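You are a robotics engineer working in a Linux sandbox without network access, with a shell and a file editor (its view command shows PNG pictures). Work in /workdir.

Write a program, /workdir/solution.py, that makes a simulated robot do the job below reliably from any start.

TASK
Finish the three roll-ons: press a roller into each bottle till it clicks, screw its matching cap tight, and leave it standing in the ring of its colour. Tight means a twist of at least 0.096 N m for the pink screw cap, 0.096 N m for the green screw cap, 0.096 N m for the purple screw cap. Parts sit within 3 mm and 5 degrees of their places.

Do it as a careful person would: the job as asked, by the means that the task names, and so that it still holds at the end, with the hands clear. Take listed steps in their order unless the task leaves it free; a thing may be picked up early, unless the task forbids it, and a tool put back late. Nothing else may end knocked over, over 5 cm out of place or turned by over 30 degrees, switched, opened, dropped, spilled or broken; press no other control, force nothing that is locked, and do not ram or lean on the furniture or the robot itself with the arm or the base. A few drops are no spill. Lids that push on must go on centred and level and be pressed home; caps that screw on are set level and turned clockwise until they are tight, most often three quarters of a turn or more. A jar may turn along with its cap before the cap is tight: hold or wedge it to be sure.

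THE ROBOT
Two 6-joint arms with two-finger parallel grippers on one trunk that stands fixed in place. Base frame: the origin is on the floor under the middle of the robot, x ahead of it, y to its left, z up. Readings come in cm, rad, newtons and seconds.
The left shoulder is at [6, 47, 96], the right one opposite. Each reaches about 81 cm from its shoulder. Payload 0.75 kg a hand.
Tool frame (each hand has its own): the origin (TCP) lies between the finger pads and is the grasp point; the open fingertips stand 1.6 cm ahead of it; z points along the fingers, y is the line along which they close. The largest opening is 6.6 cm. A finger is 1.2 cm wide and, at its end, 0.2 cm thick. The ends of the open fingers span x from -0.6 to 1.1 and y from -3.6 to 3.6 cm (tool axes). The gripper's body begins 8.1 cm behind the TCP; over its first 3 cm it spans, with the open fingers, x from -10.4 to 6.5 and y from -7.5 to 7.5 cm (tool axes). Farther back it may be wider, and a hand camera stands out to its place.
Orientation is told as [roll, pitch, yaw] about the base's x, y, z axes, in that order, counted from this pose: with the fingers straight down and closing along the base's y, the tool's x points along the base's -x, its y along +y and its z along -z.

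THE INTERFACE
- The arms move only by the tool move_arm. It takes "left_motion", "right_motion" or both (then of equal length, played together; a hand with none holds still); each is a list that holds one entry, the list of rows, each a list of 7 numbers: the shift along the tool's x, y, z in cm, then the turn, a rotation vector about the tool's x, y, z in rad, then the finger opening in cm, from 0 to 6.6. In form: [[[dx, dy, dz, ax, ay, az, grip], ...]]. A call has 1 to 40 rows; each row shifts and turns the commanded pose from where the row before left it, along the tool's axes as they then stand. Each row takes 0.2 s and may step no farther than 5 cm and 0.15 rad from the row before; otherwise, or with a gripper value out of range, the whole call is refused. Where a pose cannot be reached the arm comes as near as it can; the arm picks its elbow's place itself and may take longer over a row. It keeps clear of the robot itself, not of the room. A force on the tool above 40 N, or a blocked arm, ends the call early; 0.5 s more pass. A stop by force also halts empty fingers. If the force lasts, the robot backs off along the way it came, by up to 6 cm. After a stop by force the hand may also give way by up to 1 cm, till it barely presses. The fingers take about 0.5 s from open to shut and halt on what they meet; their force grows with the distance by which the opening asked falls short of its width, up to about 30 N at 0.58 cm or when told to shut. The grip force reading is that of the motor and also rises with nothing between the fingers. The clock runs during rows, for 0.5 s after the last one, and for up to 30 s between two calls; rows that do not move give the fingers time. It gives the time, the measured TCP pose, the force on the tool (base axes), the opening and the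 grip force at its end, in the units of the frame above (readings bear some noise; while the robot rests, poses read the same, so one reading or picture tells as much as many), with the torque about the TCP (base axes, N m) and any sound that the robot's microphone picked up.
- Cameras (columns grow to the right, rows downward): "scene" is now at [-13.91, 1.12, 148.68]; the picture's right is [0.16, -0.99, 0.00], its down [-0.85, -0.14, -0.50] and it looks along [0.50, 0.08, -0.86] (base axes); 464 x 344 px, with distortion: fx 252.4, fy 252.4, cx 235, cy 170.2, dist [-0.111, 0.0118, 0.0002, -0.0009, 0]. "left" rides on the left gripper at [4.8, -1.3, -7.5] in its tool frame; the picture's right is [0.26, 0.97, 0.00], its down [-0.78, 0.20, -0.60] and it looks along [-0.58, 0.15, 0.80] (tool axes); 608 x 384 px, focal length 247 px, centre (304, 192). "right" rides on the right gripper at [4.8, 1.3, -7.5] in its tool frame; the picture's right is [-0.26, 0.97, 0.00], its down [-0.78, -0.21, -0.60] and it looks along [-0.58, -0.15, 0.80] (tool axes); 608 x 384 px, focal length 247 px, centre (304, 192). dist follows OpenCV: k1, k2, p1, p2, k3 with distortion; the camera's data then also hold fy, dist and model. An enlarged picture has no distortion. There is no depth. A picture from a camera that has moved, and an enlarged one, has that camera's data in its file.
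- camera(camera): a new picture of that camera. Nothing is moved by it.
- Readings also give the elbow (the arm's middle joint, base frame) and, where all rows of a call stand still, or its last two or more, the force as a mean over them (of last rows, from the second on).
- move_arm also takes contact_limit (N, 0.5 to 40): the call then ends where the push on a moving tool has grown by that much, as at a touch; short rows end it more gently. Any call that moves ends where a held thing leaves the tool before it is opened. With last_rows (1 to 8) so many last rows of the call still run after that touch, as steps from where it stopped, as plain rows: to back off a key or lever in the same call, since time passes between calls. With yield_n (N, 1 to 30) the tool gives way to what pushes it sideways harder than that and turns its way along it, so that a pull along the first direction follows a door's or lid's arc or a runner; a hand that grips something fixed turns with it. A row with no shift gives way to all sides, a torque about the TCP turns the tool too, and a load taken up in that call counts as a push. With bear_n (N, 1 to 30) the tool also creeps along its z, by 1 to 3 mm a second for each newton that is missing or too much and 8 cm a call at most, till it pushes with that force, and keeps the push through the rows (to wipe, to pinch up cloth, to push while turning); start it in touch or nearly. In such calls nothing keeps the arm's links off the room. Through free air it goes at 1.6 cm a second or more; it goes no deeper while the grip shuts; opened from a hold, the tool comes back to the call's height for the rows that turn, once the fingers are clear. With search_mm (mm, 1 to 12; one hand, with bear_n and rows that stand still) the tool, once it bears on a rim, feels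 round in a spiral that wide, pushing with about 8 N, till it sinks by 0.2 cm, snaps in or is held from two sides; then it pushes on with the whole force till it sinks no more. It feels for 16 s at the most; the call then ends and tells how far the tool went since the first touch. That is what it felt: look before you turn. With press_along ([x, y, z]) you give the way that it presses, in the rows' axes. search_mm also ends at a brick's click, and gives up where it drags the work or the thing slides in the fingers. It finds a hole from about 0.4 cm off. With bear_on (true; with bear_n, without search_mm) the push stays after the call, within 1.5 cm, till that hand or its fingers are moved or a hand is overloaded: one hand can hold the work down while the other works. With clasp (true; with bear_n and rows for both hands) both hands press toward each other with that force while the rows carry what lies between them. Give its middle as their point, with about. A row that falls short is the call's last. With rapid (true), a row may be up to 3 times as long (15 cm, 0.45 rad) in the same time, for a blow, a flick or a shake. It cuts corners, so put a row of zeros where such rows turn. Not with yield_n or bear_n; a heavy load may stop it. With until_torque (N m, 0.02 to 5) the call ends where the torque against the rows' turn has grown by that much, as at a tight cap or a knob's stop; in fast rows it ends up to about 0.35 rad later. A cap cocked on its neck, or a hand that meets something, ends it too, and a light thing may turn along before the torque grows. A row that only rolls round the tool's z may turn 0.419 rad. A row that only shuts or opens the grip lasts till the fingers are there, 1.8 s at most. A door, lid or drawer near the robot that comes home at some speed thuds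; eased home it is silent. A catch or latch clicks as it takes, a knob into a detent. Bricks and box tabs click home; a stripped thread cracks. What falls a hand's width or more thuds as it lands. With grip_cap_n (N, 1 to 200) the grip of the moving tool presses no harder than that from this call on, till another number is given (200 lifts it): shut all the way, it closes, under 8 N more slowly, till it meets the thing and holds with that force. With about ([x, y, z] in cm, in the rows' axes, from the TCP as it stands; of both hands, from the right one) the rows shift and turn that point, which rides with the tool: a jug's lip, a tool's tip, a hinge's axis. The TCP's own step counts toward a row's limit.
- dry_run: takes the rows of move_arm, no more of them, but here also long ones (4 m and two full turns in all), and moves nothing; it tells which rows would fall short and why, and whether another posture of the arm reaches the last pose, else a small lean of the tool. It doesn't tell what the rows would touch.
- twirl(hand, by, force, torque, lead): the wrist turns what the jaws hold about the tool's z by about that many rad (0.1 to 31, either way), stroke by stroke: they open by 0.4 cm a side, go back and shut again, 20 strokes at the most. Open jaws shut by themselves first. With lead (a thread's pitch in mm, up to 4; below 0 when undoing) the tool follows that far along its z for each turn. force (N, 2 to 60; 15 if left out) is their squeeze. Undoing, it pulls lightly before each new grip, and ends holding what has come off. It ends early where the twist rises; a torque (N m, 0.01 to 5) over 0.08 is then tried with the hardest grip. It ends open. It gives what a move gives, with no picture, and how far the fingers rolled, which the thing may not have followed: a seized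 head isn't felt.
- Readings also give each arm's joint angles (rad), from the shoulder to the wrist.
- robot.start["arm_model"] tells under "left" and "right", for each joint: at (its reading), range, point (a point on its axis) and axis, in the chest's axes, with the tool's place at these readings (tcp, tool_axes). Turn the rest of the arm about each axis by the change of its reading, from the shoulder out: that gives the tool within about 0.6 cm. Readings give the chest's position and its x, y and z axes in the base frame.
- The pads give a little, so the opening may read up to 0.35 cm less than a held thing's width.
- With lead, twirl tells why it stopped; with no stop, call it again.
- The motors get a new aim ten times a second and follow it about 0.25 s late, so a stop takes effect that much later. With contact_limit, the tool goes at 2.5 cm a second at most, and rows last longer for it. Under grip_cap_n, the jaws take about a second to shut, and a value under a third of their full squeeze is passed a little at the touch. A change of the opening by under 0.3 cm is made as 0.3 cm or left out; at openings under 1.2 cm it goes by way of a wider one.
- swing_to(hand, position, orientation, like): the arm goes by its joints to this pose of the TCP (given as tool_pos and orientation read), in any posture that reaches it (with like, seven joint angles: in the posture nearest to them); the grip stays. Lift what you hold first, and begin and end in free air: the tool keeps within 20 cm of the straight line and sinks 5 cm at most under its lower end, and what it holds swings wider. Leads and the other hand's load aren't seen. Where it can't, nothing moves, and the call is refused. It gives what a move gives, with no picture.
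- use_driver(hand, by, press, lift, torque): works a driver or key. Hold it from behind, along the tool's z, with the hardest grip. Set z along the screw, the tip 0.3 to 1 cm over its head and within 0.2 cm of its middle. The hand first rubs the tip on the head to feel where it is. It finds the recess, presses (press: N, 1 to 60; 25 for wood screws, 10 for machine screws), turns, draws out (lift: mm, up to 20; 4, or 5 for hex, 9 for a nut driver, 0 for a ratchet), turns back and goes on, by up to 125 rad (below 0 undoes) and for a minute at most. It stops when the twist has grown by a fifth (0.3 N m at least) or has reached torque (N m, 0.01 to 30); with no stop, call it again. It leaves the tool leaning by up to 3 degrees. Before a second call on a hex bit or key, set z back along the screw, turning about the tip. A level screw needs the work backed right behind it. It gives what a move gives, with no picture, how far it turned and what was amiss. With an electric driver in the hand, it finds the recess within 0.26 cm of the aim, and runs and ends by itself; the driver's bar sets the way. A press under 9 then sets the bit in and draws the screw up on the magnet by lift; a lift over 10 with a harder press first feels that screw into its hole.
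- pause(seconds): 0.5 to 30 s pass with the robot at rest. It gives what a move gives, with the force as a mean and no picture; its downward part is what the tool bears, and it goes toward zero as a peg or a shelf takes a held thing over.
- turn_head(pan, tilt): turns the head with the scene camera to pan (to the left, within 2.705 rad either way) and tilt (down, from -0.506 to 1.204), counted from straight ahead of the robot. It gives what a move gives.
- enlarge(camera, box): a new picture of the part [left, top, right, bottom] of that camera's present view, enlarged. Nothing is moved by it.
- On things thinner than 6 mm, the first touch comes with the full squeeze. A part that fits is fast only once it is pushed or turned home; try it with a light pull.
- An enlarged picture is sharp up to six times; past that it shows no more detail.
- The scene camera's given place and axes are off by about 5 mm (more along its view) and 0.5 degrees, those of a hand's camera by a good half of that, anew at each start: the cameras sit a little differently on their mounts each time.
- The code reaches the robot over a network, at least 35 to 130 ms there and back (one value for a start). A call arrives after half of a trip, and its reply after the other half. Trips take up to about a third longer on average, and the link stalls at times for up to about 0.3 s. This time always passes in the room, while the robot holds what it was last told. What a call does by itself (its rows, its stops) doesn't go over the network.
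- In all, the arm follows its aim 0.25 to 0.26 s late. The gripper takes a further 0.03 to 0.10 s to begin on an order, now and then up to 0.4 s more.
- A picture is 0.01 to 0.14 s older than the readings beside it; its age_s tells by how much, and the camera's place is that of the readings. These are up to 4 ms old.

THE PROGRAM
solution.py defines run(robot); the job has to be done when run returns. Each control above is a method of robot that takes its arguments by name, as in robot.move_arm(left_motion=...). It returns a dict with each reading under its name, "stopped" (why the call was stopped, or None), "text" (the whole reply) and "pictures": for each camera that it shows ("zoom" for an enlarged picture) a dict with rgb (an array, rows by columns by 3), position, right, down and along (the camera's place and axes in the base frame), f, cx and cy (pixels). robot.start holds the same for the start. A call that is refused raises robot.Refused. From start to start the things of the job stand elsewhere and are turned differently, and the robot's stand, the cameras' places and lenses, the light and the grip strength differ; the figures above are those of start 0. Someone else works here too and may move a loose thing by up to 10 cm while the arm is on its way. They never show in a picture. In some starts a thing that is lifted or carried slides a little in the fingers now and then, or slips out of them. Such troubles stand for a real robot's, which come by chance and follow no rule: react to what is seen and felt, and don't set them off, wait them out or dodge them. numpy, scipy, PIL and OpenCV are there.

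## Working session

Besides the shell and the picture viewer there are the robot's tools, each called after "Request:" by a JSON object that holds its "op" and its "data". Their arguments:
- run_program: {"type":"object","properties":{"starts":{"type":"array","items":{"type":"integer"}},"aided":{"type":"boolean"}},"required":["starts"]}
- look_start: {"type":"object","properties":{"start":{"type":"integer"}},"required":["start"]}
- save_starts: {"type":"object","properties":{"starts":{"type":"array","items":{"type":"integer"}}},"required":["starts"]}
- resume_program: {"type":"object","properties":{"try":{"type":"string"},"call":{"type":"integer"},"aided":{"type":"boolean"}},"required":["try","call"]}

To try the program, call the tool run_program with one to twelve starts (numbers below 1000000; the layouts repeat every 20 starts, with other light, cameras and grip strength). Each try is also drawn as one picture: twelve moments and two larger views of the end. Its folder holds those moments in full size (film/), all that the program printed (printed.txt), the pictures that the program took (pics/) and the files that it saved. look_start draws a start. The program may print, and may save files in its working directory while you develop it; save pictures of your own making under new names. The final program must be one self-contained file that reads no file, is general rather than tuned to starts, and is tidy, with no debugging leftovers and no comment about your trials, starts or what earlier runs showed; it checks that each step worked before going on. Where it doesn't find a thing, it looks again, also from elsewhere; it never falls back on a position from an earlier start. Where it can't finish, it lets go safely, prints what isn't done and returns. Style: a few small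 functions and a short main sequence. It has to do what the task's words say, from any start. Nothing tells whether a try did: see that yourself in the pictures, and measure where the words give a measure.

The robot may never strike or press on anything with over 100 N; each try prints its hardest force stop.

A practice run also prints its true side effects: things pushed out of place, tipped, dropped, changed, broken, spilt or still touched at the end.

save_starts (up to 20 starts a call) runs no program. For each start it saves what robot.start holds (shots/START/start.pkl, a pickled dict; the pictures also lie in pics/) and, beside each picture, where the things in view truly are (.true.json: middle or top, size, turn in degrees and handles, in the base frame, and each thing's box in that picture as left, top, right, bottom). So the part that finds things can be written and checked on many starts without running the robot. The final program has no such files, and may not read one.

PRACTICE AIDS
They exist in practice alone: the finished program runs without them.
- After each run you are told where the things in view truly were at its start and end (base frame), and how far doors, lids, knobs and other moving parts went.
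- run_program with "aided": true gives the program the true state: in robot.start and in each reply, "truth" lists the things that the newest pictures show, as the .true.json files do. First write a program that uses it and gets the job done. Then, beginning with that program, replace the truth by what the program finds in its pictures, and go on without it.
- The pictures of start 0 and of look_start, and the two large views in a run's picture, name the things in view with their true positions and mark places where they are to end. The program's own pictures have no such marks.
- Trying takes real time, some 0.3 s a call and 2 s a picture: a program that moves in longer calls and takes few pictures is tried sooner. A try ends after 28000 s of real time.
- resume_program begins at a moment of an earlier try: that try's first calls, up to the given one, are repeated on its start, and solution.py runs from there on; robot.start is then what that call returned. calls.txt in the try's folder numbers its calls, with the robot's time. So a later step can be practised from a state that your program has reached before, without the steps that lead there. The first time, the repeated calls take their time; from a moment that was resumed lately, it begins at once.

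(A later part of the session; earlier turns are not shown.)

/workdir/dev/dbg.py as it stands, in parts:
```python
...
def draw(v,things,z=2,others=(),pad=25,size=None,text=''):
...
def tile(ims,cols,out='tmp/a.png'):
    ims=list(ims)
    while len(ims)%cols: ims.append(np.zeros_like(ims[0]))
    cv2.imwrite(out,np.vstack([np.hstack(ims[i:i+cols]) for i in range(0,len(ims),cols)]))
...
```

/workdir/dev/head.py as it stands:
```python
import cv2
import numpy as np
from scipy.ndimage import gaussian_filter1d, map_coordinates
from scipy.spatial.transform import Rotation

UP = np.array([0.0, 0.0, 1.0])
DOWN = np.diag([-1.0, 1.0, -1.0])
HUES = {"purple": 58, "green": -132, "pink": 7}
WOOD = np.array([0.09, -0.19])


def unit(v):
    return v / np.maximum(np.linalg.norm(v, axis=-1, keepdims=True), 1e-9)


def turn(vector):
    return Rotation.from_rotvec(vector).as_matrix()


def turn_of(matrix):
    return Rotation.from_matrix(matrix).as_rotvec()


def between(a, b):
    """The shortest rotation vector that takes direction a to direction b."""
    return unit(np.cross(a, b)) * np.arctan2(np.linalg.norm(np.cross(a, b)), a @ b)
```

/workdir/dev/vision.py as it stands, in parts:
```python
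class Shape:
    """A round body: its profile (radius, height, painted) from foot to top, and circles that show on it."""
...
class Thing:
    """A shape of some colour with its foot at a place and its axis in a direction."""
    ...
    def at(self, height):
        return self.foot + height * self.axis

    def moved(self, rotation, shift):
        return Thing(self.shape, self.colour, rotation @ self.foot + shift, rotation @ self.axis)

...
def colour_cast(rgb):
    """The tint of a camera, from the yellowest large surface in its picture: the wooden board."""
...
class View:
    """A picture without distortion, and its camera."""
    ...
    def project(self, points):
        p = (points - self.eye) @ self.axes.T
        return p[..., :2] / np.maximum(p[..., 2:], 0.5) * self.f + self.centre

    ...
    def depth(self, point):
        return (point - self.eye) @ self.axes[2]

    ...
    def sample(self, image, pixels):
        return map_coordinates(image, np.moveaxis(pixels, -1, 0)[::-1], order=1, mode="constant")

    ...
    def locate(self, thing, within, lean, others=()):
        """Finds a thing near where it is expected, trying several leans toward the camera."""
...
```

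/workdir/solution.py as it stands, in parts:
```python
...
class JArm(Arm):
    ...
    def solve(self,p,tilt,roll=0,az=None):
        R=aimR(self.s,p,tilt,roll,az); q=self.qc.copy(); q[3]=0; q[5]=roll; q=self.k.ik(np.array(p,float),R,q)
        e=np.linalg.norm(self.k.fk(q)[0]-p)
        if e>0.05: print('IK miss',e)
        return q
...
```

```bash
cd /workdir; python - <<'E'
import pickle
st=pickle.load(open('shots/0/start.pkl','rb'))
print(list(st.keys())); print({k:(v if k!='rgb' else v.shape) for k,v in st['pictures']['scene'].items()}); print({k:(v if k!='rgb' else v.shape) for k,v in st['pictures']['left'].items()})
print(st['arm_model']['left'])
T,P=pickle.load(open('runs/006_start1/pics.pkl','rb'))
for p in P: print(p[0],p[2]['rgb'].shape,end='; ')
print(T[0])
E
cat > dev/shapes.py <<'E'


BALL = [(0.746 * np.cos(a), 1.785 + 0.746 * np.sin(a), 0) for a in np.linspace(0.36, 1.57, 7)] + [(0, 2.531, 0)]
HOUSING = [(1.05, 0.76, 1), (1.05, 0.95, 1), (0.977, 0.95, 1), (0.977, 1.78, 1), (0.803, 2.05, 1)] + BALL
BODY = [(0, 0, 1), (1.505, 0, 1), (1.6, 0.1, 1), (1.6, 2.17, 0), (1.6, 5.39, 1), (1.6, 5.95, 1), (1.487, 6.256, 1)]
LABEL = [(1.61, 2.17, 0, 1), (1.61, 5.39, 0, -1)]
BOTTLE = Shape(BODY + [(1.04, 6.41, 1), (1.04, 7.5, 1), (1.055, 7.64, 1), (1.0, 7.68, 1), (0, 7.68, 1)],
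               LABEL + [(0.748, 7.615), (1.055, 7.64)], dish=0.14)
CAP = Shape([(0, 0, 1), (1.41, 0, 1), (1.45, 0.045, 1), (1.45, 3.29, 1), (1.297, 3.447, 1), (0, 3.447, 1)], [(1.45, 3.29)])
RING = Shape([(0, 0, 1), (2.45, 0, 1), (2.45, 0.01, 1), (0, 0.01, 1)], [(1.858, 0.02, -1, 0)], flat=True)
CUPPED = Shape([(0, -0.2, 0), (1.305, -0.2, 0), (1.305, 0.656, 0), (1.22, 0.755, 0)] + HOUSING,
               [(1.305, 0.656), (1.05, 0.95), (0.803, 2.05)])
ROLLER = Shape([(0, 0, 1), (0.72, 0, 1), (0.75, 0.76, 1)] + HOUSING, [(1.05, 0.95), (0.803, 2.05)])
E
cat > dev/hand.py <<'E'


FINGER = np.array([[1.24, 1.22, -0.5], [0.81, 0.31, 1.6], [0.81, 0, 1.6], [-0.14, 0, 1.6], [-1.26, 0.31, -1.5],
                   [-2.3, 0.6, -4.5], [2.0, 3.0, -4.5], [2.0, 0.3, -4.5]])


class Hand:
    """One arm with its camera: where it is read to be, and the joint angles that it was last told."""

    def __init__(self, robot, side):
        self.robot, self.side = robot, side
        model, chest = robot.start["arm_model"][side], np.array(robot.start["chest position"])
        self.zero, self.pivots, self.hinges = (np.delete(model[k], 2, 0) for k in ("at", "point", "axis"))
        self.pivots, self.hinges = self.pivots + chest, unit(self.hinges)
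        self.home = np.array(model["tcp"]) + chest, Rotation.from_matrix(np.transpose(model["tool_axes"])).as_matrix()
        self.slack = np.array([[-3, -30, -4, -3, -10, -4], [3, 5, 8, 3, 2, 4]]) / 1000
        self.note(robot.start)
        self.told, self.grip = self.joints, 6.6
        picture = robot.start["pictures"][side]
        self.lens = {k: picture[k] for k in ("f", "cx", "cy")}
        self.lens.update({k: self.rot.T @ picture[k] for k in ("right", "down", "along")}, rgb=picture["rgb"])
        self.lens["position"] = self.rot.T @ (picture["position"] - self.pos)
        self.cast = self.mount = None

    def note(self, reply):
        self.reply, self.opening = reply, reply[self.side + "_opening"]
        self.pos = np.array(reply[self.side + "_tool_pos"])
        self.rot = Rotation.from_euler("xyz", reply[self.side + "_orientation"]).as_matrix() @ DOWN
        self.joints = self.inverse(self.pos, self.rot, np.delete(reply[self.side + "_joint angles"], 2))
        return reply

    def forward(self, joints):
        """The tool's place and axes at these joint angles, and how they change with each."""
        rot, shift, hinges, pivots = np.eye(3), np.zeros(3), [], []
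        for hinge, pivot, angle in zip(self.hinges, self.pivots, joints - self.zero):
            hinges.append(rot @ hinge)
            pivots.append(rot @ pivot + shift)
            rot = rot @ turn(hinge * angle)
            shift = pivots[-1] - rot @ pivot
        pos = rot @ self.home[0] + shift
        return pos, rot @ self.home[1], np.c_[np.cross(hinges, pos - pivots), hinges].T

    def inverse(self, pos, rot, joints):
        weights = np.array([1, 1, 1, 20, 20, 20])
        for _ in range(30):
            now, axes, rates = self.forward(joints)
            miss, rates = weights * np.r_[pos - now, turn_of(rot @ axes.T)], weights[:, None] * rates
            if abs(miss).max() < 1e-3:
                break
            step = np.linalg.solve(rates.T @ rates + 0.01 * np.eye(6), rates.T @ miss)
            joints = joints + step * min(1, 0.3 / abs(step).max())
        return joints

    def facing(self, point, tilt, up=UP, roll=0.0):
        """Tool axes that point away from the shoulder, tilted from straight down."""
        way = point - self.pivots[0]
        heading = turn(UP * np.arctan2(way[1], way[0]))
        return turn(between(UP, up)) @ heading @ turn([0, -tilt, 0]) @ DOWN @ turn([0, 0, roll])

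    def posture(self, pos, rot):
        way = pos - self.pivots[0]
        roll = turn_of(self.facing(pos, np.arccos(-rot[2, 2])).T @ rot)[2]
        return self.inverse(pos, rot, np.array([np.arctan2(way[1], way[0]), 0.5, 0.7, 0, 1.0, roll]))

    def swing(self, pos, rot):
        self.told = self.posture(pos, rot)
        pos, rot, _ = self.forward(self.told)
        return self.note(self.robot.swing_to(hand=self.side, position=pos.tolist(), like=np.insert(self.told, 2, 0).tolist(),
                                             orientation=Rotation.from_matrix(rot @ DOWN).as_euler("xyz").tolist()))

    def steer(self, *goals, pace=1.0, rest=0, **options):
        """Tells the joints these angles one after the other; pace is in cm a row."""
        rows = []
        for goal in goals:
            (pos, rot, _), (end, axes, _) = self.forward(self.told), self.forward(goal)
            twist = turn_of(rot.T @ axes)
            count = int(max(np.linalg.norm(end - pos) / pace, np.linalg.norm(twist) / 0.12)) + 1
            rows += [[*((end - pos) @ rot @ turn(twist * i / count) / count), *(twist / count), self.grip] for i in range(count)]
            self.told = goal
        return self.play(rows + [[0] * 6 + [self.grip]] * rest, **options)

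    def play(self, rows, **options):
        return self.note(self.robot.move_arm(**{self.side + "_motion": [np.array(rows, float).tolist()]}, **options))

    def glide(self, pos, rot, pace=1.0, **options):
        """Moves the tool to a pose as read, first taking up the slack of each joint that has to turn."""
        before, rates = self.joints, self.forward(self.joints)[2]
        way = self.inverse(pos, rot, before) - before
        if np.linalg.norm(pos - self.pos) < 0.3 and np.linalg.norm(turn_of(rot @ self.rot.T)) < 0.015:
            way = np.r_[np.linalg.solve(rates[:3, :3], pos - self.pos), 0, 0, 0]
        lead = self.told - before
        taut = np.where(way > 0, np.maximum(lead, self.slack[1]), np.minimum(lead, self.slack[0]))
        taut = before + np.where(abs(way) > [0.0005, 0.001, 0.001, 0.003, 0.003, 0.004], taut, lead)
        self.steer(taut, taut + way, pace=pace, rest=1, **options)
        for joint in np.flatnonzero(((self.joints - before) * np.sign(way) > 0.003) & (abs(self.told - self.joints) < 0.05)):
            side = int(way[joint] > 0)
            self.slack[side, joint] += 0.5 * ((self.told - self.joints)[joint] - 0.001 * np.sign(way[joint]) - self.slack[side, joint])

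    def reach(self, pos, rot, near=0.06, pace=1.0):
        for _ in range(6):
            self.glide(pos, rot, pace)
            if np.linalg.norm((pos - self.pos) * [1, 1, 0.5]) < near and np.linalg.norm(turn_of(rot @ self.rot.T)) < 0.02:
                break

    def jaws(self, opening, force=200):
        self.grip = opening
        return self.play([[0] * 6 + [opening]] * 3, grip_cap_n=force)

    def fingers(self):
        """The corners of both fingers in the tool's axes."""
        return [(FINGER + [0, self.opening / 2, 0]) * [1, side, 1] for side in (1, -1)]

    def calibrate(self):
        """Takes the camera's tint from the board, and its true place from the outline of the fingers."""
        picture = self.robot.camera(camera=self.side)["pictures"][self.side]
        self.cast, self.mount = colour_cast(picture["rgb"]), np.zeros(3)
        view = View({**self.lens, "rgb": picture["rgb"]}, self.cast)
        points, normals = [], []
        for corners, side in zip(self.fingers(), (-1, 1)):
            for i, count in ((0, 14), (2, 6), (3, 14)):
                points += list(corners[i] + np.outer(np.linspace(0.15, 0.9, count), corners[i + 1] - corners[i]))
                normals += [unit(view.project(corners[i + 1]) - view.project(corners[i]))[::-1] * [side, -side]] * count
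        grid, light = np.mgrid[-1:1:11j, -1:1:11j, -1:1:11j].reshape(3, -1).T, view.rgb.max(2)
        for span, band in ((0.9, 5), (0.27, 2.5), (0.08, 1.2), (0.03, 1.0)):
            shifts = self.mount + grid * span
            pixels = view.project(points - shifts[:, None])
            step = sum(np.sign(b) * view.sample(light, pixels + b * np.array(normals)) for b in band * np.array([-1, -0.5, 0.5, 1]))
            self.mount = shifts[step.sum(1).argmax()]

    def look(self, things, margin):
        """An enlarged picture of these things, with the fingers masked out."""
        wide = View(self.lens, 0, self.mount)
        ends = np.array([(t.at(h) - self.pos) @ self.rot for t in things for h in (0, t.shape.height)])
        room = (max(t.shape.radius for t in things) + margin) * wide.f / np.maximum(wide.depth(ends), 5)[:, None]
        size = np.array(wide.free.shape[::-1])
        low, high = (np.clip(edge, 0, size) for edge in ((wide.project(ends) - room).min(0), (wide.project(ends) + room).max(0)))
        half = size / 2 * max(*((high - low) / size), 1 / 5)
        middle = np.clip((low + high) / 2, half, size - half)
        picture = self.robot.enlarge(camera=self.side, box=np.rint(np.r_[middle - half, middle + half]).astype(int).tolist())
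        self.seen = picture
        picture = picture["pictures"]["zoom"]
        view = View(picture, self.cast)
        self.rot = Rotation.from_matrix(view.axes.T @ wide.axes).as_matrix()
        self.pos = view.eye - self.rot @ self.lens["position"]
        self.joints = self.inverse(self.pos, self.rot, self.joints)
        view.eye = view.eye + self.rot @ self.mount
        for corners in self.fingers():
            hull = cv2.convexHull(np.rint(view.project(self.pos + corners @ self.rot.T)).astype(np.int32))
            cv2.fillConvexPoly(view.free, hull, 0)
            cv2.polylines(view.free, [hull], True, 0, int(5 + view.f / 100))
        return view
E
cat > dev/xdbg.py <<'E'


import pickle
np.set_printoptions(precision=2, suppress=True, linewidth=200)
KEYS = ('time_s', 'left_', 'right_', 'chest', 'head', 'left joints', 'right joints')
def extra(r): return ' | '.join(l for l in r['text'].split('\n') if not l.startswith(KEYS))
def show(h, tag=''):
    r = h.reply; s = h.side
    print(tag, s[0], 't', r['time_s'], 'pos', h.pos, 'lead', np.round(1000 * (h.told - h.joints)).astype(int), 'F', r[s + '_force'], 'T', r[s + '_wrist_torque'], 'op', h.opening, r[s + '_grasp_force'], r['stopped'] or '', extra(r)[:300])
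def tru(r, name): return [t for t in r['truth'] if name in t['name']]
def tshow(r, *names):
    for n in names:
        for t in tru(r, n): print('   true', t['name'], t['centre'], 'yaw', t.get('yaw'), 'tilt', t.get('tilt'), t.get('foot_top_z'))
SHOTS = []
def keep(h, view, things, tag):
    SHOTS.append((tag, h.side, h.seen['pictures']['zoom'], h.cast, view.eye, view.free, h.pos, h.rot, h.opening, [(next(k for k, v in globals().items() if v is t.shape), t.colour, t.foot, t.axis, t.match) for t in things]))
    pickle.dump(SHOTS, open('shots.pkl', 'wb'))
    for t in things: print('  ', tag, t.colour, 'match %.2f' % t.match, 'foot', t.foot, 'axis', t.axis, 'in tool', (t.foot - h.pos) @ h.rot, t.axis @ h.rot)
E
cat > dev/e5.py <<'E'


def run(robot):
    L = Hand(robot, 'left'); R = Hand(robot, 'right')
    for h, p in ((L, [28, 42, 103]), (R, [28, -48, 103])): h.swing(np.array(p, float), h.facing(np.array(p, float), 0))
    robot.turn_head(pan=-0.1, tilt=0.83)
    T = robot.camera(camera='scene'); print(list(T.keys()))
    b = np.array(tru(T, 'lavender')[0]['centre'][:2] + [74.9]); r = np.array(sorted(t['centre'] for t in tru(T, 'roller'))[0][:2] + [75.1])
    bottle = Thing(BOTTLE, 'purple', b); roller = Thing(CUPPED, 'white', r)
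    for z in (20, 14): L.swing(b + [0, 0, z], L.facing(b, 0.2))
    L.calibrate(); print('mount', L.mount, L.cast)
    v = L.look([bottle], 3); bottle = v.locate(bottle, 3, 0.1); keep(L, v, [bottle], 'bottle')
    up = turn(UP * (np.arctan2(*(r - L.pivots[0])[1::-1]) - np.arctan2(*(b - L.pivots[0])[1::-1]))) @ bottle.axis
    roller.axis = up
    for z in (16, 8): L.swing(r + [0, 0, z], L.facing(r, 0.2, up))
    L.jaws(3.8)
    v = L.look([roller], 2.5); roller = v.locate(roller, 2.5, 0.03); keep(L, v, [roller], 'roller')
    rot = L.facing(r, 0.2, up); tip = np.array([0.3, 0, 1.6])
    for hgt in (3.5, 1.15):
        goal = roller.at(hgt) - rot @ tip
        for i in range(4):
            L.glide(goal, rot); print('  miss', L.pos - goal, np.round(1000 * turn_of(L.rot @ rot.T)), np.round(1000 * (L.told - L.joints)))
        v = L.look([roller], 0.6); roller = v.locate(roller, 0.6, 0.03); keep(L, v, [roller], 'roller')
    L.jaws(0); show(L, 'shut')
    v = L.look([roller], 0.6); roller = v.locate(roller, 0.6, 0.03); keep(L, v, [roller], 'gripped'); tshow(L.seen, 'roller')
    held = Thing(ROLLER, 'white', roller.foot, roller.axis).moved(L.rot.T, -L.rot.T @ L.pos)
    L.glide(L.pos + up * 3, rot); show(L, 'up')
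    t = held.moved(L.rot, L.pos); v = L.look([t], 0.6); t = v.locate(t, 0.5, 0.03); keep(L, v, [t], 'held'); tshow(L.seen, 'roller')
    L.swing(L.pos + UP * 9, rot); rot = L.facing(b, 0.2, bottle.axis)
    L.swing(bottle.at(7.68 + 2.5) - rot @ held.foot, rot)
    for hgt in (2, 1, 0.4):
        goal = bottle.at(7.68 + hgt) - rot @ held.foot
        for i in range(4):
            L.glide(goal, rot); print('  miss', L.pos - goal, np.round(1000 * turn_of(L.rot @ rot.T)), np.round(1000 * (L.told - L.joints)))
        t = held.moved(L.rot, L.pos); v = L.look([t, bottle], 0.6); t = v.locate(t, 0.5, 0.03); bottle = v.locate(bottle, 1, 0.03, [t]); keep(L, v, [t, bottle], 'over'); tshow(L.seen, 'roller', 'lavender')
        rot = L.facing(b, 0.2, bottle.axis)
    print(L.slack)
E
cat > build.sh <<'E'
#!/bin/bash
cd /workdir; cat dev/head.py dev/vision.py dev/shapes.py dev/hand.py dev/xdbg.py "$@" > solution.py; python -m pyflakes solution.py 2>/dev/null; python -c "import solution"
E
chmod +x build.sh; ./build.sh dev/e5.py
```

```text
['stopped', 'text', 'time_s', 'left_tool_pos', 'left_orientation', 'left_force', 'left_wrist_torque', 'left_opening', 'left_grasp_force', 'left_joint angles', 'left_elbow', 'right_tool_pos', 'right_orientation', 'right_force', 'right_wrist_torque', 'right_opening', 'right_grasp_force', 'right_joint angles', 'right_elbow', 'chest position', 'chest axes', 'head pan, tilt', 'pictures', 'arm_model']
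{'position': array([-13.91,   1.12, 148.68]), 'right': array([ 0.1617, -0.9868,  0.    ]), 'down': array([-0.8523, -0.1396, -0.5041]), 'along': array([ 0.4975,  0.0815, -0.8636]), 'f': 252.4, 'cx': 235.0, 'cy': 170.2, 'fy': 252.4, 'dist': array([-0.111 ,  0.0118,  0.0002, -0.0009,  0.    ]), 'model': 'radial', 'age_s': 0.125, 'rgb': (344, 464, 3)}
{'position': array([ 28.  ,  12.01, 106.88]), 'right': array([-0.2546,  0.967 ,  0.0101]), 'down': array([0.7811, 0.1995, 0.5918]), 'along': array([ 0.5702,  0.1586, -0.806 ]), 'f': 247.4, 'cx': 304.0, 'cy': 192.0, 'age_s': 0.109, 'rgb': (384, 608, 3)}
{'at': [0.89884, 0.26424, 0.0, 1.44164, 0.00035, 1.44793, 0.8971], 'range': [[-3.05433, 3.05433], [-1.81514, 1.22173], [0.0, 0.0], [0.03491, 3.10669], [-3.05433, 3.05433], [-1.8326, 2.19911], [-3.05433, 3.05433]], 'point': [[6.0, 47.0, -4.8], [6.0, 47.0, 0.0], [6.0, 47.0, 0.0], [14.45, 36.37, 27.4], [26.79, 20.86, 24.71], [32.96, 13.11, 23.36], [32.88, 13.2, 12.89]], 'axis': [[0.0, 0.0, -1.0], [0.7826, 0.6225, 0.0], [0.0, 0.0, 0.0], [0.7826, 0.6225, 0.0], [-0.6168, 0.7755, 0.1347], [0.7826, 0.6225, -0.0003], [0.0078, -0.0094, 0.9999]], 'slides': [False, False, False, False, False, False, False], 'tcp': [32.81, 13.29, 3.39], 'tool_axes': [[-1.0, 0.0008, 0.007], [0.0009, 1.0, 0.0093], [-0.007, 0.0094, -0.9999]]}
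scene (344, 464, 3); survey (348, 464, 3); bottle (384, 608, 3); bottle (384, 608, 3); roller (384, 608, 3); roller (384, 608, 3); cap (384, 608, 3); cap (384, 608, 3); ring (384, 608, 3); ring (384, 608, 3); bottleR (384, 608, 3); bottleR (384, 608, 3); fing (384, 608, 3); fing (384, 608, 3); {'name': 'counter stand', 'centre': [56.5, -5.1, 76.2], 'size': [17.6, 6.4, 2.6], 'yaw': -45.0, 'tilt': 0, 'foot_top_z': [74.9, 77.5]}
```

Request:
{"op": "run_program", "data": {"starts": [0,12], "aided": true}}

```text
start 0: the program ran to its end; ended at 47 s after 43 calls; force stops 0; side effects: roller is still touched; picture: runs/007_start0/film.png
truly, at the start (base frame, cm): counter stand middle [56.5, -4.4, 76.2], turned -47.0 degrees; rose bottle middle [40.4, 16.8, 78.7], turned -47.0 degrees; mint bottle middle [48.2, 8.3, 78.7], turned -47.0 degrees; lavender bottle middle [39.5, 8.2, 78.7], turned -47.0 degrees; roller middle [30.0, 5.2, 76.4], turned -47.0 degrees; pink screw cap middle [64.0, -28.1, 76.6], turned -47.0 degrees; roller middle [33.7, 1.1, 76.4], turned -47.0 degrees; green screw cap middle [73.4, -22.8, 76.6], turned -47.0 degrees; roller middle [37.5, -2.9, 76.4], turned -47.0 degrees; purple screw cap middle [64.0, -19.2, 76.6], turned -47.0 degrees; roll-on kit board middle [53.9, -6.8, 74.9], turned -47.0 degrees
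truly, at the end (base frame, cm): counter stand middle [56.5, -4.4, 76.2], turned -47.0 degrees; rose bottle middle [40.4, 16.8, 78.7], turned -47.0 degrees; mint bottle middle [48.2, 8.3, 78.7], turned -47.0 degrees; lavender bottle middle [39.5, 8.2, 78.7], turned -47.0 degrees; roller middle [39.4, 8.3, 84.5], turned -37.0 degrees; pink screw cap middle [64.0, -28.1, 76.6], turned -47.0 degrees; roller middle [33.7, 1.1, 76.4], turned -47.0 degrees; green screw cap middle [73.4, -22.8, 76.6], turned -47.0 degrees; roller middle [37.5, -2.9, 76.4], turned -47.0 degrees; purple screw cap middle [64.0, -19.2, 76.6], turned -47.0 degrees; roll-on kit board middle [53.9, -6.8, 74.9], turned -47.0 degrees; roll-on leaflet middle [81.0, 14.6, 87.3], turned -48.0 degrees
rue roller [37.5, -2.9, 76.4] yaw -47.0 tilt 0 [75.1, 77.6]
  miss [ 0.13  0.05 -0.12] [1. 4. 5.] [  0.  -7. -11.  -1.  -6.   1.]
  miss [ 0.04 -0.   -0.16] [-2.  7.  5.] [  3. -45.   2.  -5.  -4.   2.]
  miss [ 0.01  0.02 -0.12] [-1.  8.  5.] [  4. -48.   4.  -5.  -6.   2.]
  miss [-0.04  0.05 -0.  ] [-2.  6.  0.] [  4. -47.   1.  -5.  -5.   6.]
   over white match 0.72 foot [39.52  7.82 84.32] axis [ 0.02 -0.04  1.  ] in tool [0.22 0.02 2.81] [-0.25  0.02 -0.97]
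   over purple match 0.79 foot [39.77  7.92 74.74] axis [-0.04 -0.02  1.  ] in tool [ 2.08 -0.08 12.22] [-0.19 -0.   -0.98]
   true roller [39.5, 8.4, 86.0] yaw -37.0 tilt 1 [84.8, 87.3]
   true roller [33.7, 1.1, 76.4] yaw -47.0 tilt 0 [75.1, 77.6]
   true roller [37.5, -2.9, 76.4] yaw -47.0 tilt 0 [75.1, 77.6]
   true lavender bottle [39.5, 8.2, 78.7] yaw -47.0 tilt 0 [74.9, 82.6]
  miss [0.   0.05 0.17] [3. 2. 1.] [  4.  -3.   4.  -6. -13.   5.]
  miss [ 0.11 -0.15 -0.11] [ 5. -2.  1.] [ 1. -9. -4.  1. -9. -1.]
  miss [-0.03 -0.07 -0.22] [ 5. -2. -1.] [  0. -47.   0.   1.  -3.  -1.]
  miss [-0.03 -0.07  0.02] [ 2. -5. -1.] [ -2. -47.   2.   1.  -3.  -1.]
   over white match 0.72 foot [39.5   7.59 83.42] axis [ 0.   -0.04  1.  ] in tool [0.21 0.02 2.83] [-0.25  0.02 -0.97]
   over purple match 0.78 foot [39.7   7.83 74.78] axis [-0.04 -0.02  1.  ] in tool [ 2.09 -0.06 11.27] [-0.2   0.01 -0.98]
   true roller [39.4, 8.3, 85.1] yaw -37.0 tilt 1 [83.8, 86.4]
   true roller [33.7, 1.1, 76.4] yaw -47.0 tilt 0 [75.1, 77.6]
   true roller [37.5, -2.9, 76.4] yaw -47.0 tilt 0 [75.1, 77.6]
   true lavender bottle [39.5, 8.2, 78.7] yaw -47.0 tilt 0 [74.9, 82.6]
  miss [ 0.06 -0.03  0.03] [-3. -1. -1.] [-2. -7.  1. -1. -6. -1.]
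  miss [ 0.04 -0.02 -0.  ] [-3. -1. -1.] [ 2. -8.  2. -1. -5. -1.]
  miss [ 0.02  0.   -0.02] [-1.  1. -1.] [ 2. -9.  4. -1. -6. -1.]
  miss [-0.01  0.   -0.06] [-1.  1. -1.] [  2. -10.   3.  -1.  -5.  -2.]
   over white match 0.70 foot [39.51  7.62 82.74] axis [ 0.01 -0.05  1.  ] in tool [0.22 0.03 2.83] [-0.26  0.01 -0.97]
   over purple match 0.76 foot [39.69  7.82 74.74] axis [-0.03 -0.02  1.  ] in tool [ 1.94  0.01 10.65] [-0.2   0.   -0.98]
   true roller [39.4, 8.3, 84.5] yaw -37.0 tilt 1 [83.2, 85.8]
   true roller [33.7, 1.1, 76.4] yaw -47.0 tilt 0 [75.1, 77.6]
   true roller [37.5, -2.9, 76.4] yaw -47.0 tilt 0 [75.1, 77.6]
   true lavender bottle [39.5, 8.2, 78.7] yaw -47.0 tilt 0 [74.9, 82.6]
[[-0.   -0.05 -0.01 -0.   -0.01  0.  ]
 [ 0.   -0.01  0.   -0.    0.    0.  ]]

start 12: the program ran to its end; ended at 57 s after 43 calls; force stops 0; side effects: none; picture: runs/007_start12/film.png
truly, at the start (base frame, cm): counter stand middle [56.0, -3.4, 76.2], turned -45.0 degrees; rose bottle middle [39.0, 17.1, 78.7], turned -45.0 degrees; mint bottle middle [47.2, 9.0, 78.7], turned -45.0 degrees; lavender bottle middle [38.5, 8.5, 78.7], turned -45.0 degrees; roller middle [29.1, 5.1, 76.4], turned -45.0 degrees; pink screw cap middle [64.5, -26.7, 76.6], turned -45.0 degrees; roller middle [33.0, 1.2, 76.4], turned -45.0 degrees; green screw cap middle [73.7, -21.1, 76.6], turned -45.0 degrees; roller middle [36.9, -2.7, 76.4], turned -45.0 degrees; purple screw cap middle [64.1, -17.9, 76.6], turned -45.0 degrees; roll-on kit board middle [53.5, -5.9, 74.9], turned -45.0 degrees; roll-on leaflet middle [71.2, 23.5, 87.3], turned -40.0 degrees
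truly, at the end (base frame, cm): counter stand middle [60.1, 0.1, 76.2], turned -53.0 degrees; rose bottle middle [44.8, 22.1, 78.7], turned -51.0 degrees; mint bottle middle [52.2, 13.1, 78.7], turned -50.0 degrees; lavender bottle middle [44.4, 14.0, 78.7], turned -47.0 degrees; roller middle [33.5, 11.3, 76.4], turned -65.0 degrees; pink screw cap middle [65.5, -24.0, 76.6], turned -50.0 degrees; roller middle [36.9, 6.9, 76.4], turned -51.0 degrees; green screw cap middle [75.0, -19.9, 76.6], turned -54.0 degrees; roller middle [40.3, 2.7, 76.4], turned -55.0 degrees; purple screw cap middle [66.1, -15.3, 76.6], turned -48.0 degrees; roll-on kit board middle [56.5, -2.4, 74.9], turned -52.0 degrees; roll-on leaflet middle [72.6, 24.1, 87.3], turned -43.0 degrees
6. -188.  -42.    5.   25.   -1.]
  miss [-0.05  0.14  0.13] [ 1. -2.  0.] [ -35. -181.  -49.    8.   25.   -2.]
  miss [-2.14  0.06 -6.92] [ 98.  91. -32.] [ -29. -149.  -42.   -2.   30.    5.]
  miss [-1.28  1.14 -2.99] [62. 50. -3.] [ -34. -188.  -35.    2.   27.   -0.]
   over white match 0.08 foot [36.78 10.21 81.77] axis [ 0.11 -0.    0.99] in tool [0.12 0.15 2.72] [-0.18  0.04 -0.98]
   over purple match 0.22 foot [38.36  8.13 73.85] axis [0.05 0.02 1.  ] in tool [-1.66  0.38 10.87] [-0.12  0.01 -0.99]
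   true roller [33.5, 11.3, 76.4] yaw -65.0 tilt 0 [75.1, 77.6]
   true roller [36.9, 6.9, 76.4] yaw -51.0 tilt 0 [75.1, 77.6]
   true roller [40.3, 2.7, 76.4] yaw -55.0 tilt 0 [75.1, 77.6]
   true lavender bottle [44.4, 14.0, 78.7] yaw -47.0 tilt 0 [74.9, 82.6]
  miss [-0.95  1.21 -7.31] [93. 73.  3.] [ -35. -151.  -40.   10.   22.   -8.]
  miss [-0.26  0.35 -1.91] [26. 25.  0.] [ -34. -188.  -43.    7.   26.   -6.]
  miss [-0.73 -0.64 -0.01] [ -3.   5. -21.] [ -31. -189.  -40.   -1.   23.    3.]
  miss [-0.47  0.33 -0.33] [10. 10. -0.] [ -34. -186.  -34.   -2.   22.    1.]
   over white match 0.13 foot [38.37  8.31 81.94] axis [0.07 0.05 1.  ] in tool [-0.23  0.09  3.21] [-0.17  0.04 -0.98]
   over purple match 0.25 foot [38.23  8.37 74.49] axis [0.05 0.02 1.  ] in tool [ 1.14  0.41 10.53] [-0.18 -0.01 -0.98]
   true roller [33.5, 11.3, 76.4] yaw -65.0 tilt 0 [75.1, 77.6]
   true roller [36.9, 6.9, 76.4] yaw -51.0 tilt 0 [75.1, 77.6]
   true roller [40.3, 2.7, 76.4] yaw -55.0 tilt 0 [75.1, 77.6]
   true lavender bottle [44.4, 14.0, 78.7] yaw -47.0 tilt 0 [74.9, 82.6]
  miss [ 0.05 -0.01 -0.14] [-6. -7. -1.] [ -34. -186.  -34.   -1.   22.    3.]
  miss [-0.3  -0.15 -0.09] [-6. -7. -8.] [ -30. -186.  -34.   -1.   23.    2.]
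  miss [-1.4   1.44 -7.24] [108.  90.  -1.] [ -36. -149.  -42.    3.   33.   -1.]
  miss [-0.3   0.37 -1.81] [29. 28.  0.] [ -35. -186.  -41.    3.   28.    2.]
   over white match 0.05 foot [38.32  8.89 80.5 ] axis [0.08 0.03 1.  ] in tool [-0.09  0.29  3.15] [-0.17  0.04 -0.98]
   over purple match 0.23 foot [38.24  8.36 74.37] axis [0.04 0.01 1.  ] in tool [0.47 0.18 9.28] [-0.17 -0.01 -0.99]
   true roller [33.5, 11.3, 76.4] yaw -65.0 tilt 0 [75.1, 77.6]
   true roller [36.9, 6.9, 76.4] yaw -51.0 tilt 0 [75.1, 77.6]
   true roller [40.3, 2.7, 76.4] yaw -55.0 tilt 0 [75.1, 77.6]
   true lavender bottle [44.4, 14.0, 78.7] yaw -47.0 tilt 0 [74.9, 82.6]
[[-0.03 -0.03 -0.04  0.    0.01 -0.  ]
 [-0.03 -0.   -0.03  0.    0.03 -0.  ]]
```

```bash
cd /workdir; grep -v "true roller \[3[367]" runs/007_start0/printed.txt | head -32; echo; grep -v "true " runs/007_start12/printed.txt | head -30; cat runs/007_start12/calls.txt | head -30
```

```text
['stopped', 'text', 'taken', 'truth', 'pictures']
mount [-0.16  0.22  0.26] [0.   0.02]
   bottle purple match 0.76 foot [39.85  8.07 74.68] axis [-0.04 -0.02  1.  ] in tool [ 2.21  0.11 13.84] [-0.18 -0.04 -0.98]
   roller white match 0.83 foot [30.09  4.62 74.68] axis [-0.06  0.01  1.  ] in tool [ 0.96 -0.51  8.21] [-0.16 -0.01 -0.99]
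  miss [-0.02  0.16 -0.48] [ 9.  2. -2.] [ 4. -4. -6. -4. -8.  5.]
  miss [-0.    0.04 -0.44] [ 4. -0. -0.] [  3. -40.  -6.   0.  -2.   2.]
  miss [-0.    0.16 -0.31] [8. 5. 6.] [ -1. -46.  -4.   3.  -2.  -3.]
  miss [-0.09  0.16 -0.23] [2. 4. 2.] [  4. -48.   2.  -1.  -4.  -3.]
   roller white match 0.86 foot [29.89  4.52 74.74] axis [-0.05  0.01  1.  ] in tool [ 0.62 -0.09  4.82] [-0.17 -0.   -0.99]
  miss [-0.21  0.22 -0.32] [ 4.  4. -1.] [  2.  -2. -14.  -5.   0.   3.]
  miss [ 0.08 -0.1  -0.  ] [-2. -6. -2.] [ -4. -40. -12.   2.   4.  -1.]
  miss [-0.24  0.24 -0.29] [10.  0. -2.] [  1. -43.  -1.   3.   1.  -4.]
  miss [-0.13  0.2  -0.18] [ 4.  5. -3.] [ -2. -43. -13.  -3.   1.   5.]
   roller white match 0.72 foot [29.76  4.53 74.79] axis [ 0.01 -0.04  1.  ] in tool [0.23 0.01 2.56] [-0.24  0.02 -0.97]
shut l t 25.5 pos [29.69  4.65 77.54] lead [ -2 -40 -11   0  -2   2] F [-1.4, 0.4, -0.5] T [-0.02, 0.05, 0.0] op 1.92 30.9  
   gripped white match 0.54 foot [29.75  4.5  74.78] axis [ 0.04 -0.08  1.  ] in tool [ 0.36 -0.06  2.75] [-0.29  0.03 -0.96]
   true roller [30.1, 5.2, 76.5] yaw -47.0 tilt 0 [75.2, 77.7]
up l t 27.6 pos [29.45  4.58 80.32] lead [  1 -45 -12   3   2  -2] F [0.9, 0.6, -4.3] T [-0.1, -0.1, -0.05] op 1.92 29.8  
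   held white match 0.53 foot [29.84  4.12 77.19] axis [ 0.03 -0.09  1.  ] in tool [0.02 0.05 3.18] [-0.29  0.02 -0.96]
   true roller [29.8, 5.1, 79.3] yaw -47.0 tilt 0 [78.0, 80.5]
  miss [ 0.13  0.05 -0.12] [1. 4. 5.] [  0.  -7. -11.  -1.  -6.   1.]
  miss [ 0.04 -0.   -0.16] [-2.  7.  5.] [  3. -45.   2.  -5.  -4.   2.]
  miss [ 0.01  0.02 -0.12] [-1.  8.  5.] [  4. -48.   4.  -5.  -6.   2.]
  miss [-0.04  0.05 -0.  ] [-2.  6.  0.] [  4. -47.   1.  -5.  -5.   6.]
   over white match 0.72 foot [39.52  7.82 84.32] axis [ 0.02 -0.04  1.  ] in tool [0.22 0.02 2.81] [-0.25  0.02 -0.97]
   over purple match 0.79 foot [39.77  7.92 74.74] axis [-0.04 -0.02  1.  ] in tool [ 2.08 -0.08 12.22] [-0.19 -0.   -0.98]
   true roller [39.5, 8.4, 86.0] yaw -37.0 tilt 1 [84.8, 87.3]
   true lavender bottle [39.5, 8.2, 78.7] yaw -47.0 tilt 0 [74.9, 82.6]
  miss [0.   0.05 0.17] [3. 2. 1.] [  4.  -3.   4.  -6. -13.   5.]
  miss [ 0.11 -0.15 -0.11] [ 5. -2.  1.] [ 1. -9. -4.  1. -9. -1.]
  miss [-0.03 -0.07 -0.22] [ 5. -2. -1.] [  0. -47.   0.   1.  -3.  -1.]
  miss [-0.03 -0.07  0.02] [ 2. -5. -1.] [ -2. -47.   2.   1.  -3.  -1.]

['stopped', 'text', 'taken', 'truth', 'pictures']
mount [0.13 0.02 0.25] [-0.07  0.07]
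   bottle purple match 0.79 foot [37.91  8.7  74.94] axis [0.05 0.02 1.  ] in tool [ 3.08 -0.42 13.4 ] [-0.2   0.05 -0.98]
   roller white match 0.55 foot [29.43  4.78 73.45] axis [0.05 0.   1.  ] in tool [1.09 0.58 9.31] [-0.19 -0.01 -0.98]
  miss [-0.11  0.17 -0.52] [ 5.  5. -0.] [-3. -4. -8. -0. -3. -1.]
  miss [ 0.01  0.18 -0.37] [ 9.  3. -3.] [ -1. -38.  -7.  -0.  -1.   1.]
  miss [-0.3   0.34 -0.5 ] [14.  5. -1.] [ -0. -44.  -1.   4.  -1.  -4.]
  miss [-0.14  0.19 -0.27] [ 7.  3. -3.] [ -3. -47. -10.   4.  -1.  -2.]
   roller white match 0.52 foot [29.62  4.83 74.21] axis [0.1  0.02 1.  ] in tool [0.57 0.16 4.06] [-0.2   0.05 -0.98]
  miss [-0.17  0.1  -0.17] [10.  5.  2.] [ -5.  -4.  -5.   6. -16.  -8.]
  miss [ 0.13 -0.12 -0.04] [-4. -2.  2.] [ -3. -31.  -9.   3.  -2.  -2.]
  miss [ 0.03  0.06 -0.15] [-2. -1.  2.] [  2. -33.   1.   2.   2.  -2.]
  miss [-0.01  0.07 -0.15] [-3. -1. -0.] [  3. -36.   1.   0.   3.   2.]
   roller white match 0.54 foot [30.    4.57 74.15] axis [0.08 0.07 0.99] in tool [0.16 0.1  2.69] [-0.16  0.05 -0.99]
shut l t 24.8 pos [29.76  4.94 76.84] lead [  2 -36   0   3   3  -3] F [2.6, -4.4, -0.3] T [-0.03, -0.16, 0.0] op 2.48 24.7  
   gripped white match 0.48 foot [30.22  4.46 73.96] axis [0.07 0.05 1.  ] in tool [-0.03  0.27  2.92] [-0.17  0.03 -0.98]
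up l t 26.9 pos [29.49  6.11 76.99] lead [  2 -91 -19  -1   8   7] F [3.9, -3.6, -13.1] T [-0.19, -0.24, -0.02] op 2.45 25.0  
   held white match 0.37 foot [29.44  5.96 74.13] axis [0.11 0.03 0.99] in tool [ 0.29 -0.01  2.85] [-0.15  0.07 -0.99]
  miss [-0.73  0.38 -2.16] [38. 30. -7.] [ -36. -188.  -42.    5.   25.   -1.]
  miss [-0.05  0.14  0.13] [ 1. -2.  0.] [ -35. -181.  -49.    8.   25.   -2.]
  miss [-2.14  0.06 -6.92] [ 98.  91. -32.] [ -29. -149.  -42.   -2.   30.    5.]
  miss [-1.28  1.14 -2.99] [62. 50. -3.] [ -34. -188.  -35.    2.   27.   -0.]
   over white match 0.08 foot [36.78 10.21 81.77] axis [ 0.11 -0.    0.99] in tool [0.12 0.15 2.72] [-0.18  0.04 -0.98]
   over purple match 0.22 foot [38.36  8.13 73.85] axis [0.05 0.02 1.  ] in tool [-1.66  0.38 10.87] [-0.12  0.01 -0.99]
  miss [-0.95  1.21 -7.31] [93. 73.  3.] [ -35. -151.  -40.   10.   22.   -8.]
  miss [-0.26  0.35 -1.91] [26. 25.  0.] [ -34. -188.  -43.    7.   26.   -6.]
  miss [-0.73 -0.64 -0.01] [ -3.   5. -21.] [ -31. -189.  -40.   -1.   23.    3.]
  miss [-0.47  0.33 -0.33] [10. 10. -0.] [ -34. -186.  -34.   -2.   22.    1.]
   over white match 0.13 foot [38.37  8.31 81.94] axis [0.07 0.05 1.  ] in tool [-0.23  0.09  3.21] [-0.17  0.04 -0.98]
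   over purple match 0.25 foot [38.23  8.37 74.49] axis [0.05 0.02 1.  ] in tool [ 1.14  0.41 10.53] [-0.18 -0.01 -0.98]
1 1.5 s swing_to
2 3.2 s swing_to
3 4.4 s turn_head
4 4.5 s camera
5 6.2 s swing_to
6 7.2 s swing_to
7 7.2 s camera
8 7.4 s enlarge
9 9.0 s swing_to
10 10.0 s swing_to
11 11.4 s move_arm
12 11.5 s enlarge
13 13.6 s move_arm
14 15.0 s move_arm
15 16.1 s move_arm
16 17.3 s move_arm
17 17.4 s enlarge
18 19.4 s move_arm
19 20.8 s move_arm
20 22.0 s move_arm
21 23.1 s move_arm
22 23.2 s enlarge
23 24.8 s move_arm
24 24.9 s enlarge
25 26.9 s move_arm
26 26.9 s enlarge
27 28.4 s swing_to
28 29.6 s swing_to
29 32.4 s move_arm
30 34.0 s move_arm
```

View /workdir/runs/007_start12/film.png

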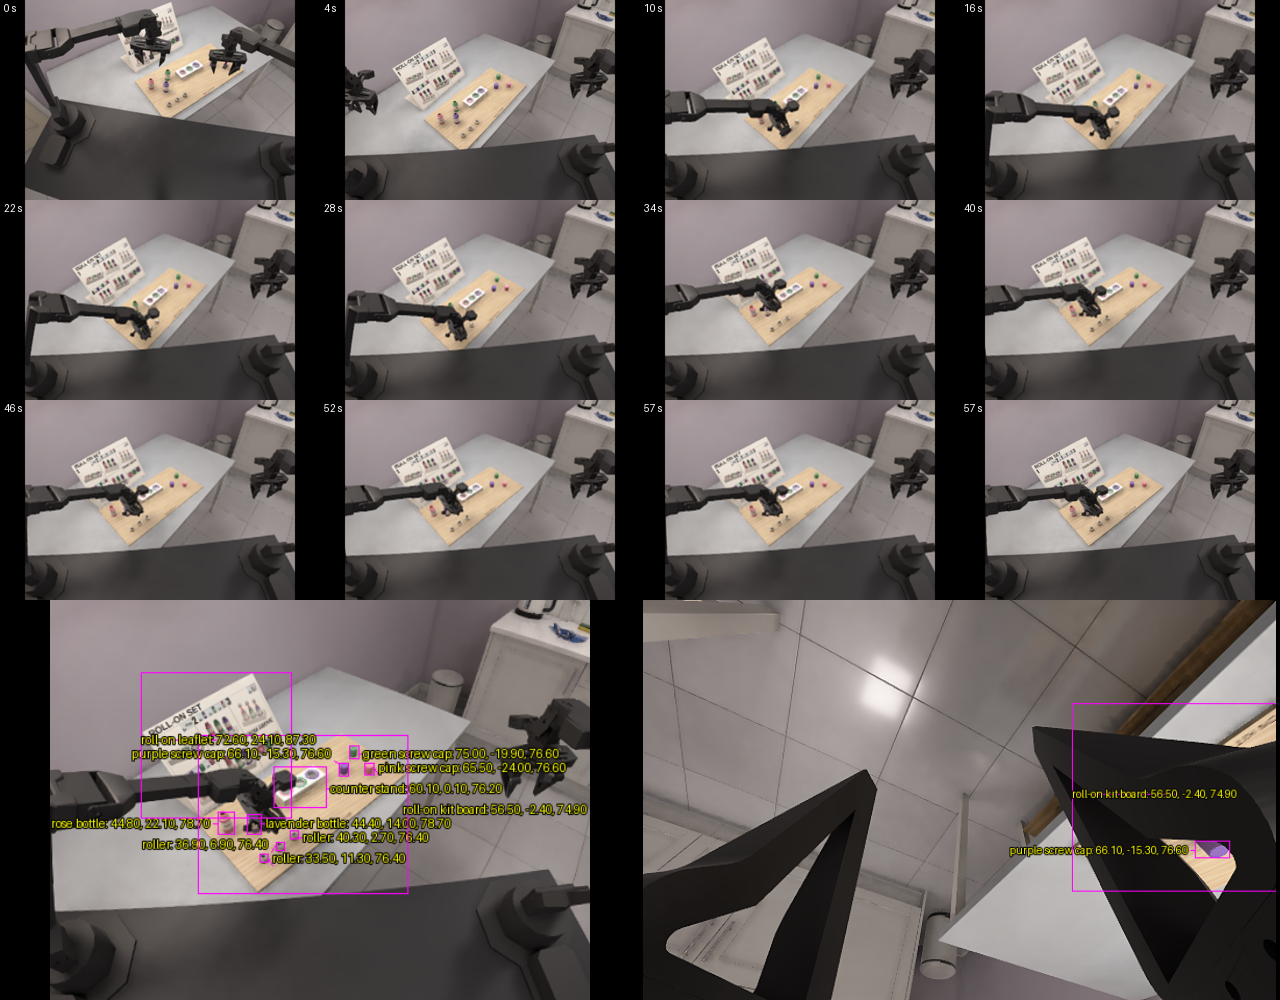

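```bash
cd /workdir; cat >> dev/dbg.py <<'E'
def shots(run):
    out=[]
    for tag,side,pic,cast,eye,free,pos,rot,op,ts in pickle.load(open(f'runs/{run}/shots.pkl','rb')):
        v=View(pic,cast); v.eye=eye; v.free=free; v.tag=tag; v.pos=pos; v.rot=rot; v.op=op; v.side=side; T=[]
        for n,c,f,a,m in ts:
            t=Thing(globals()[n],c,f,a); t.match=m; t.name=n; T.append(t)
        out.append((v,T))
    return out
E
cat > tmp/s.py <<'E'
for f in 'head vision shapes dbg calib'.split(): exec(open(f'dev/{f}.py').read())
# usage: s.py cols w h run:idx,idx ...
cols,w,h=map(int,sys.argv[1:4]); ims=[]
for a in sys.argv[4:]:
    run,ix=a.split(':'); S=shots(run)
    for i in (range(len(S)) if ix=='all' else map(int,ix.split(','))):
        v,T=S[i]; ims.append(draw(v,T,size=(w,h),text=f'{run[4:]} {i} {v.tag} '+' '.join('%.2f'%t.match for t in T)))
tile(ims,cols)
E
python tmp/s.py 4 400 420 007_start0:1,2,3,4,5,8 007_start12:1,2,3,4
```

```text
(no output)
```

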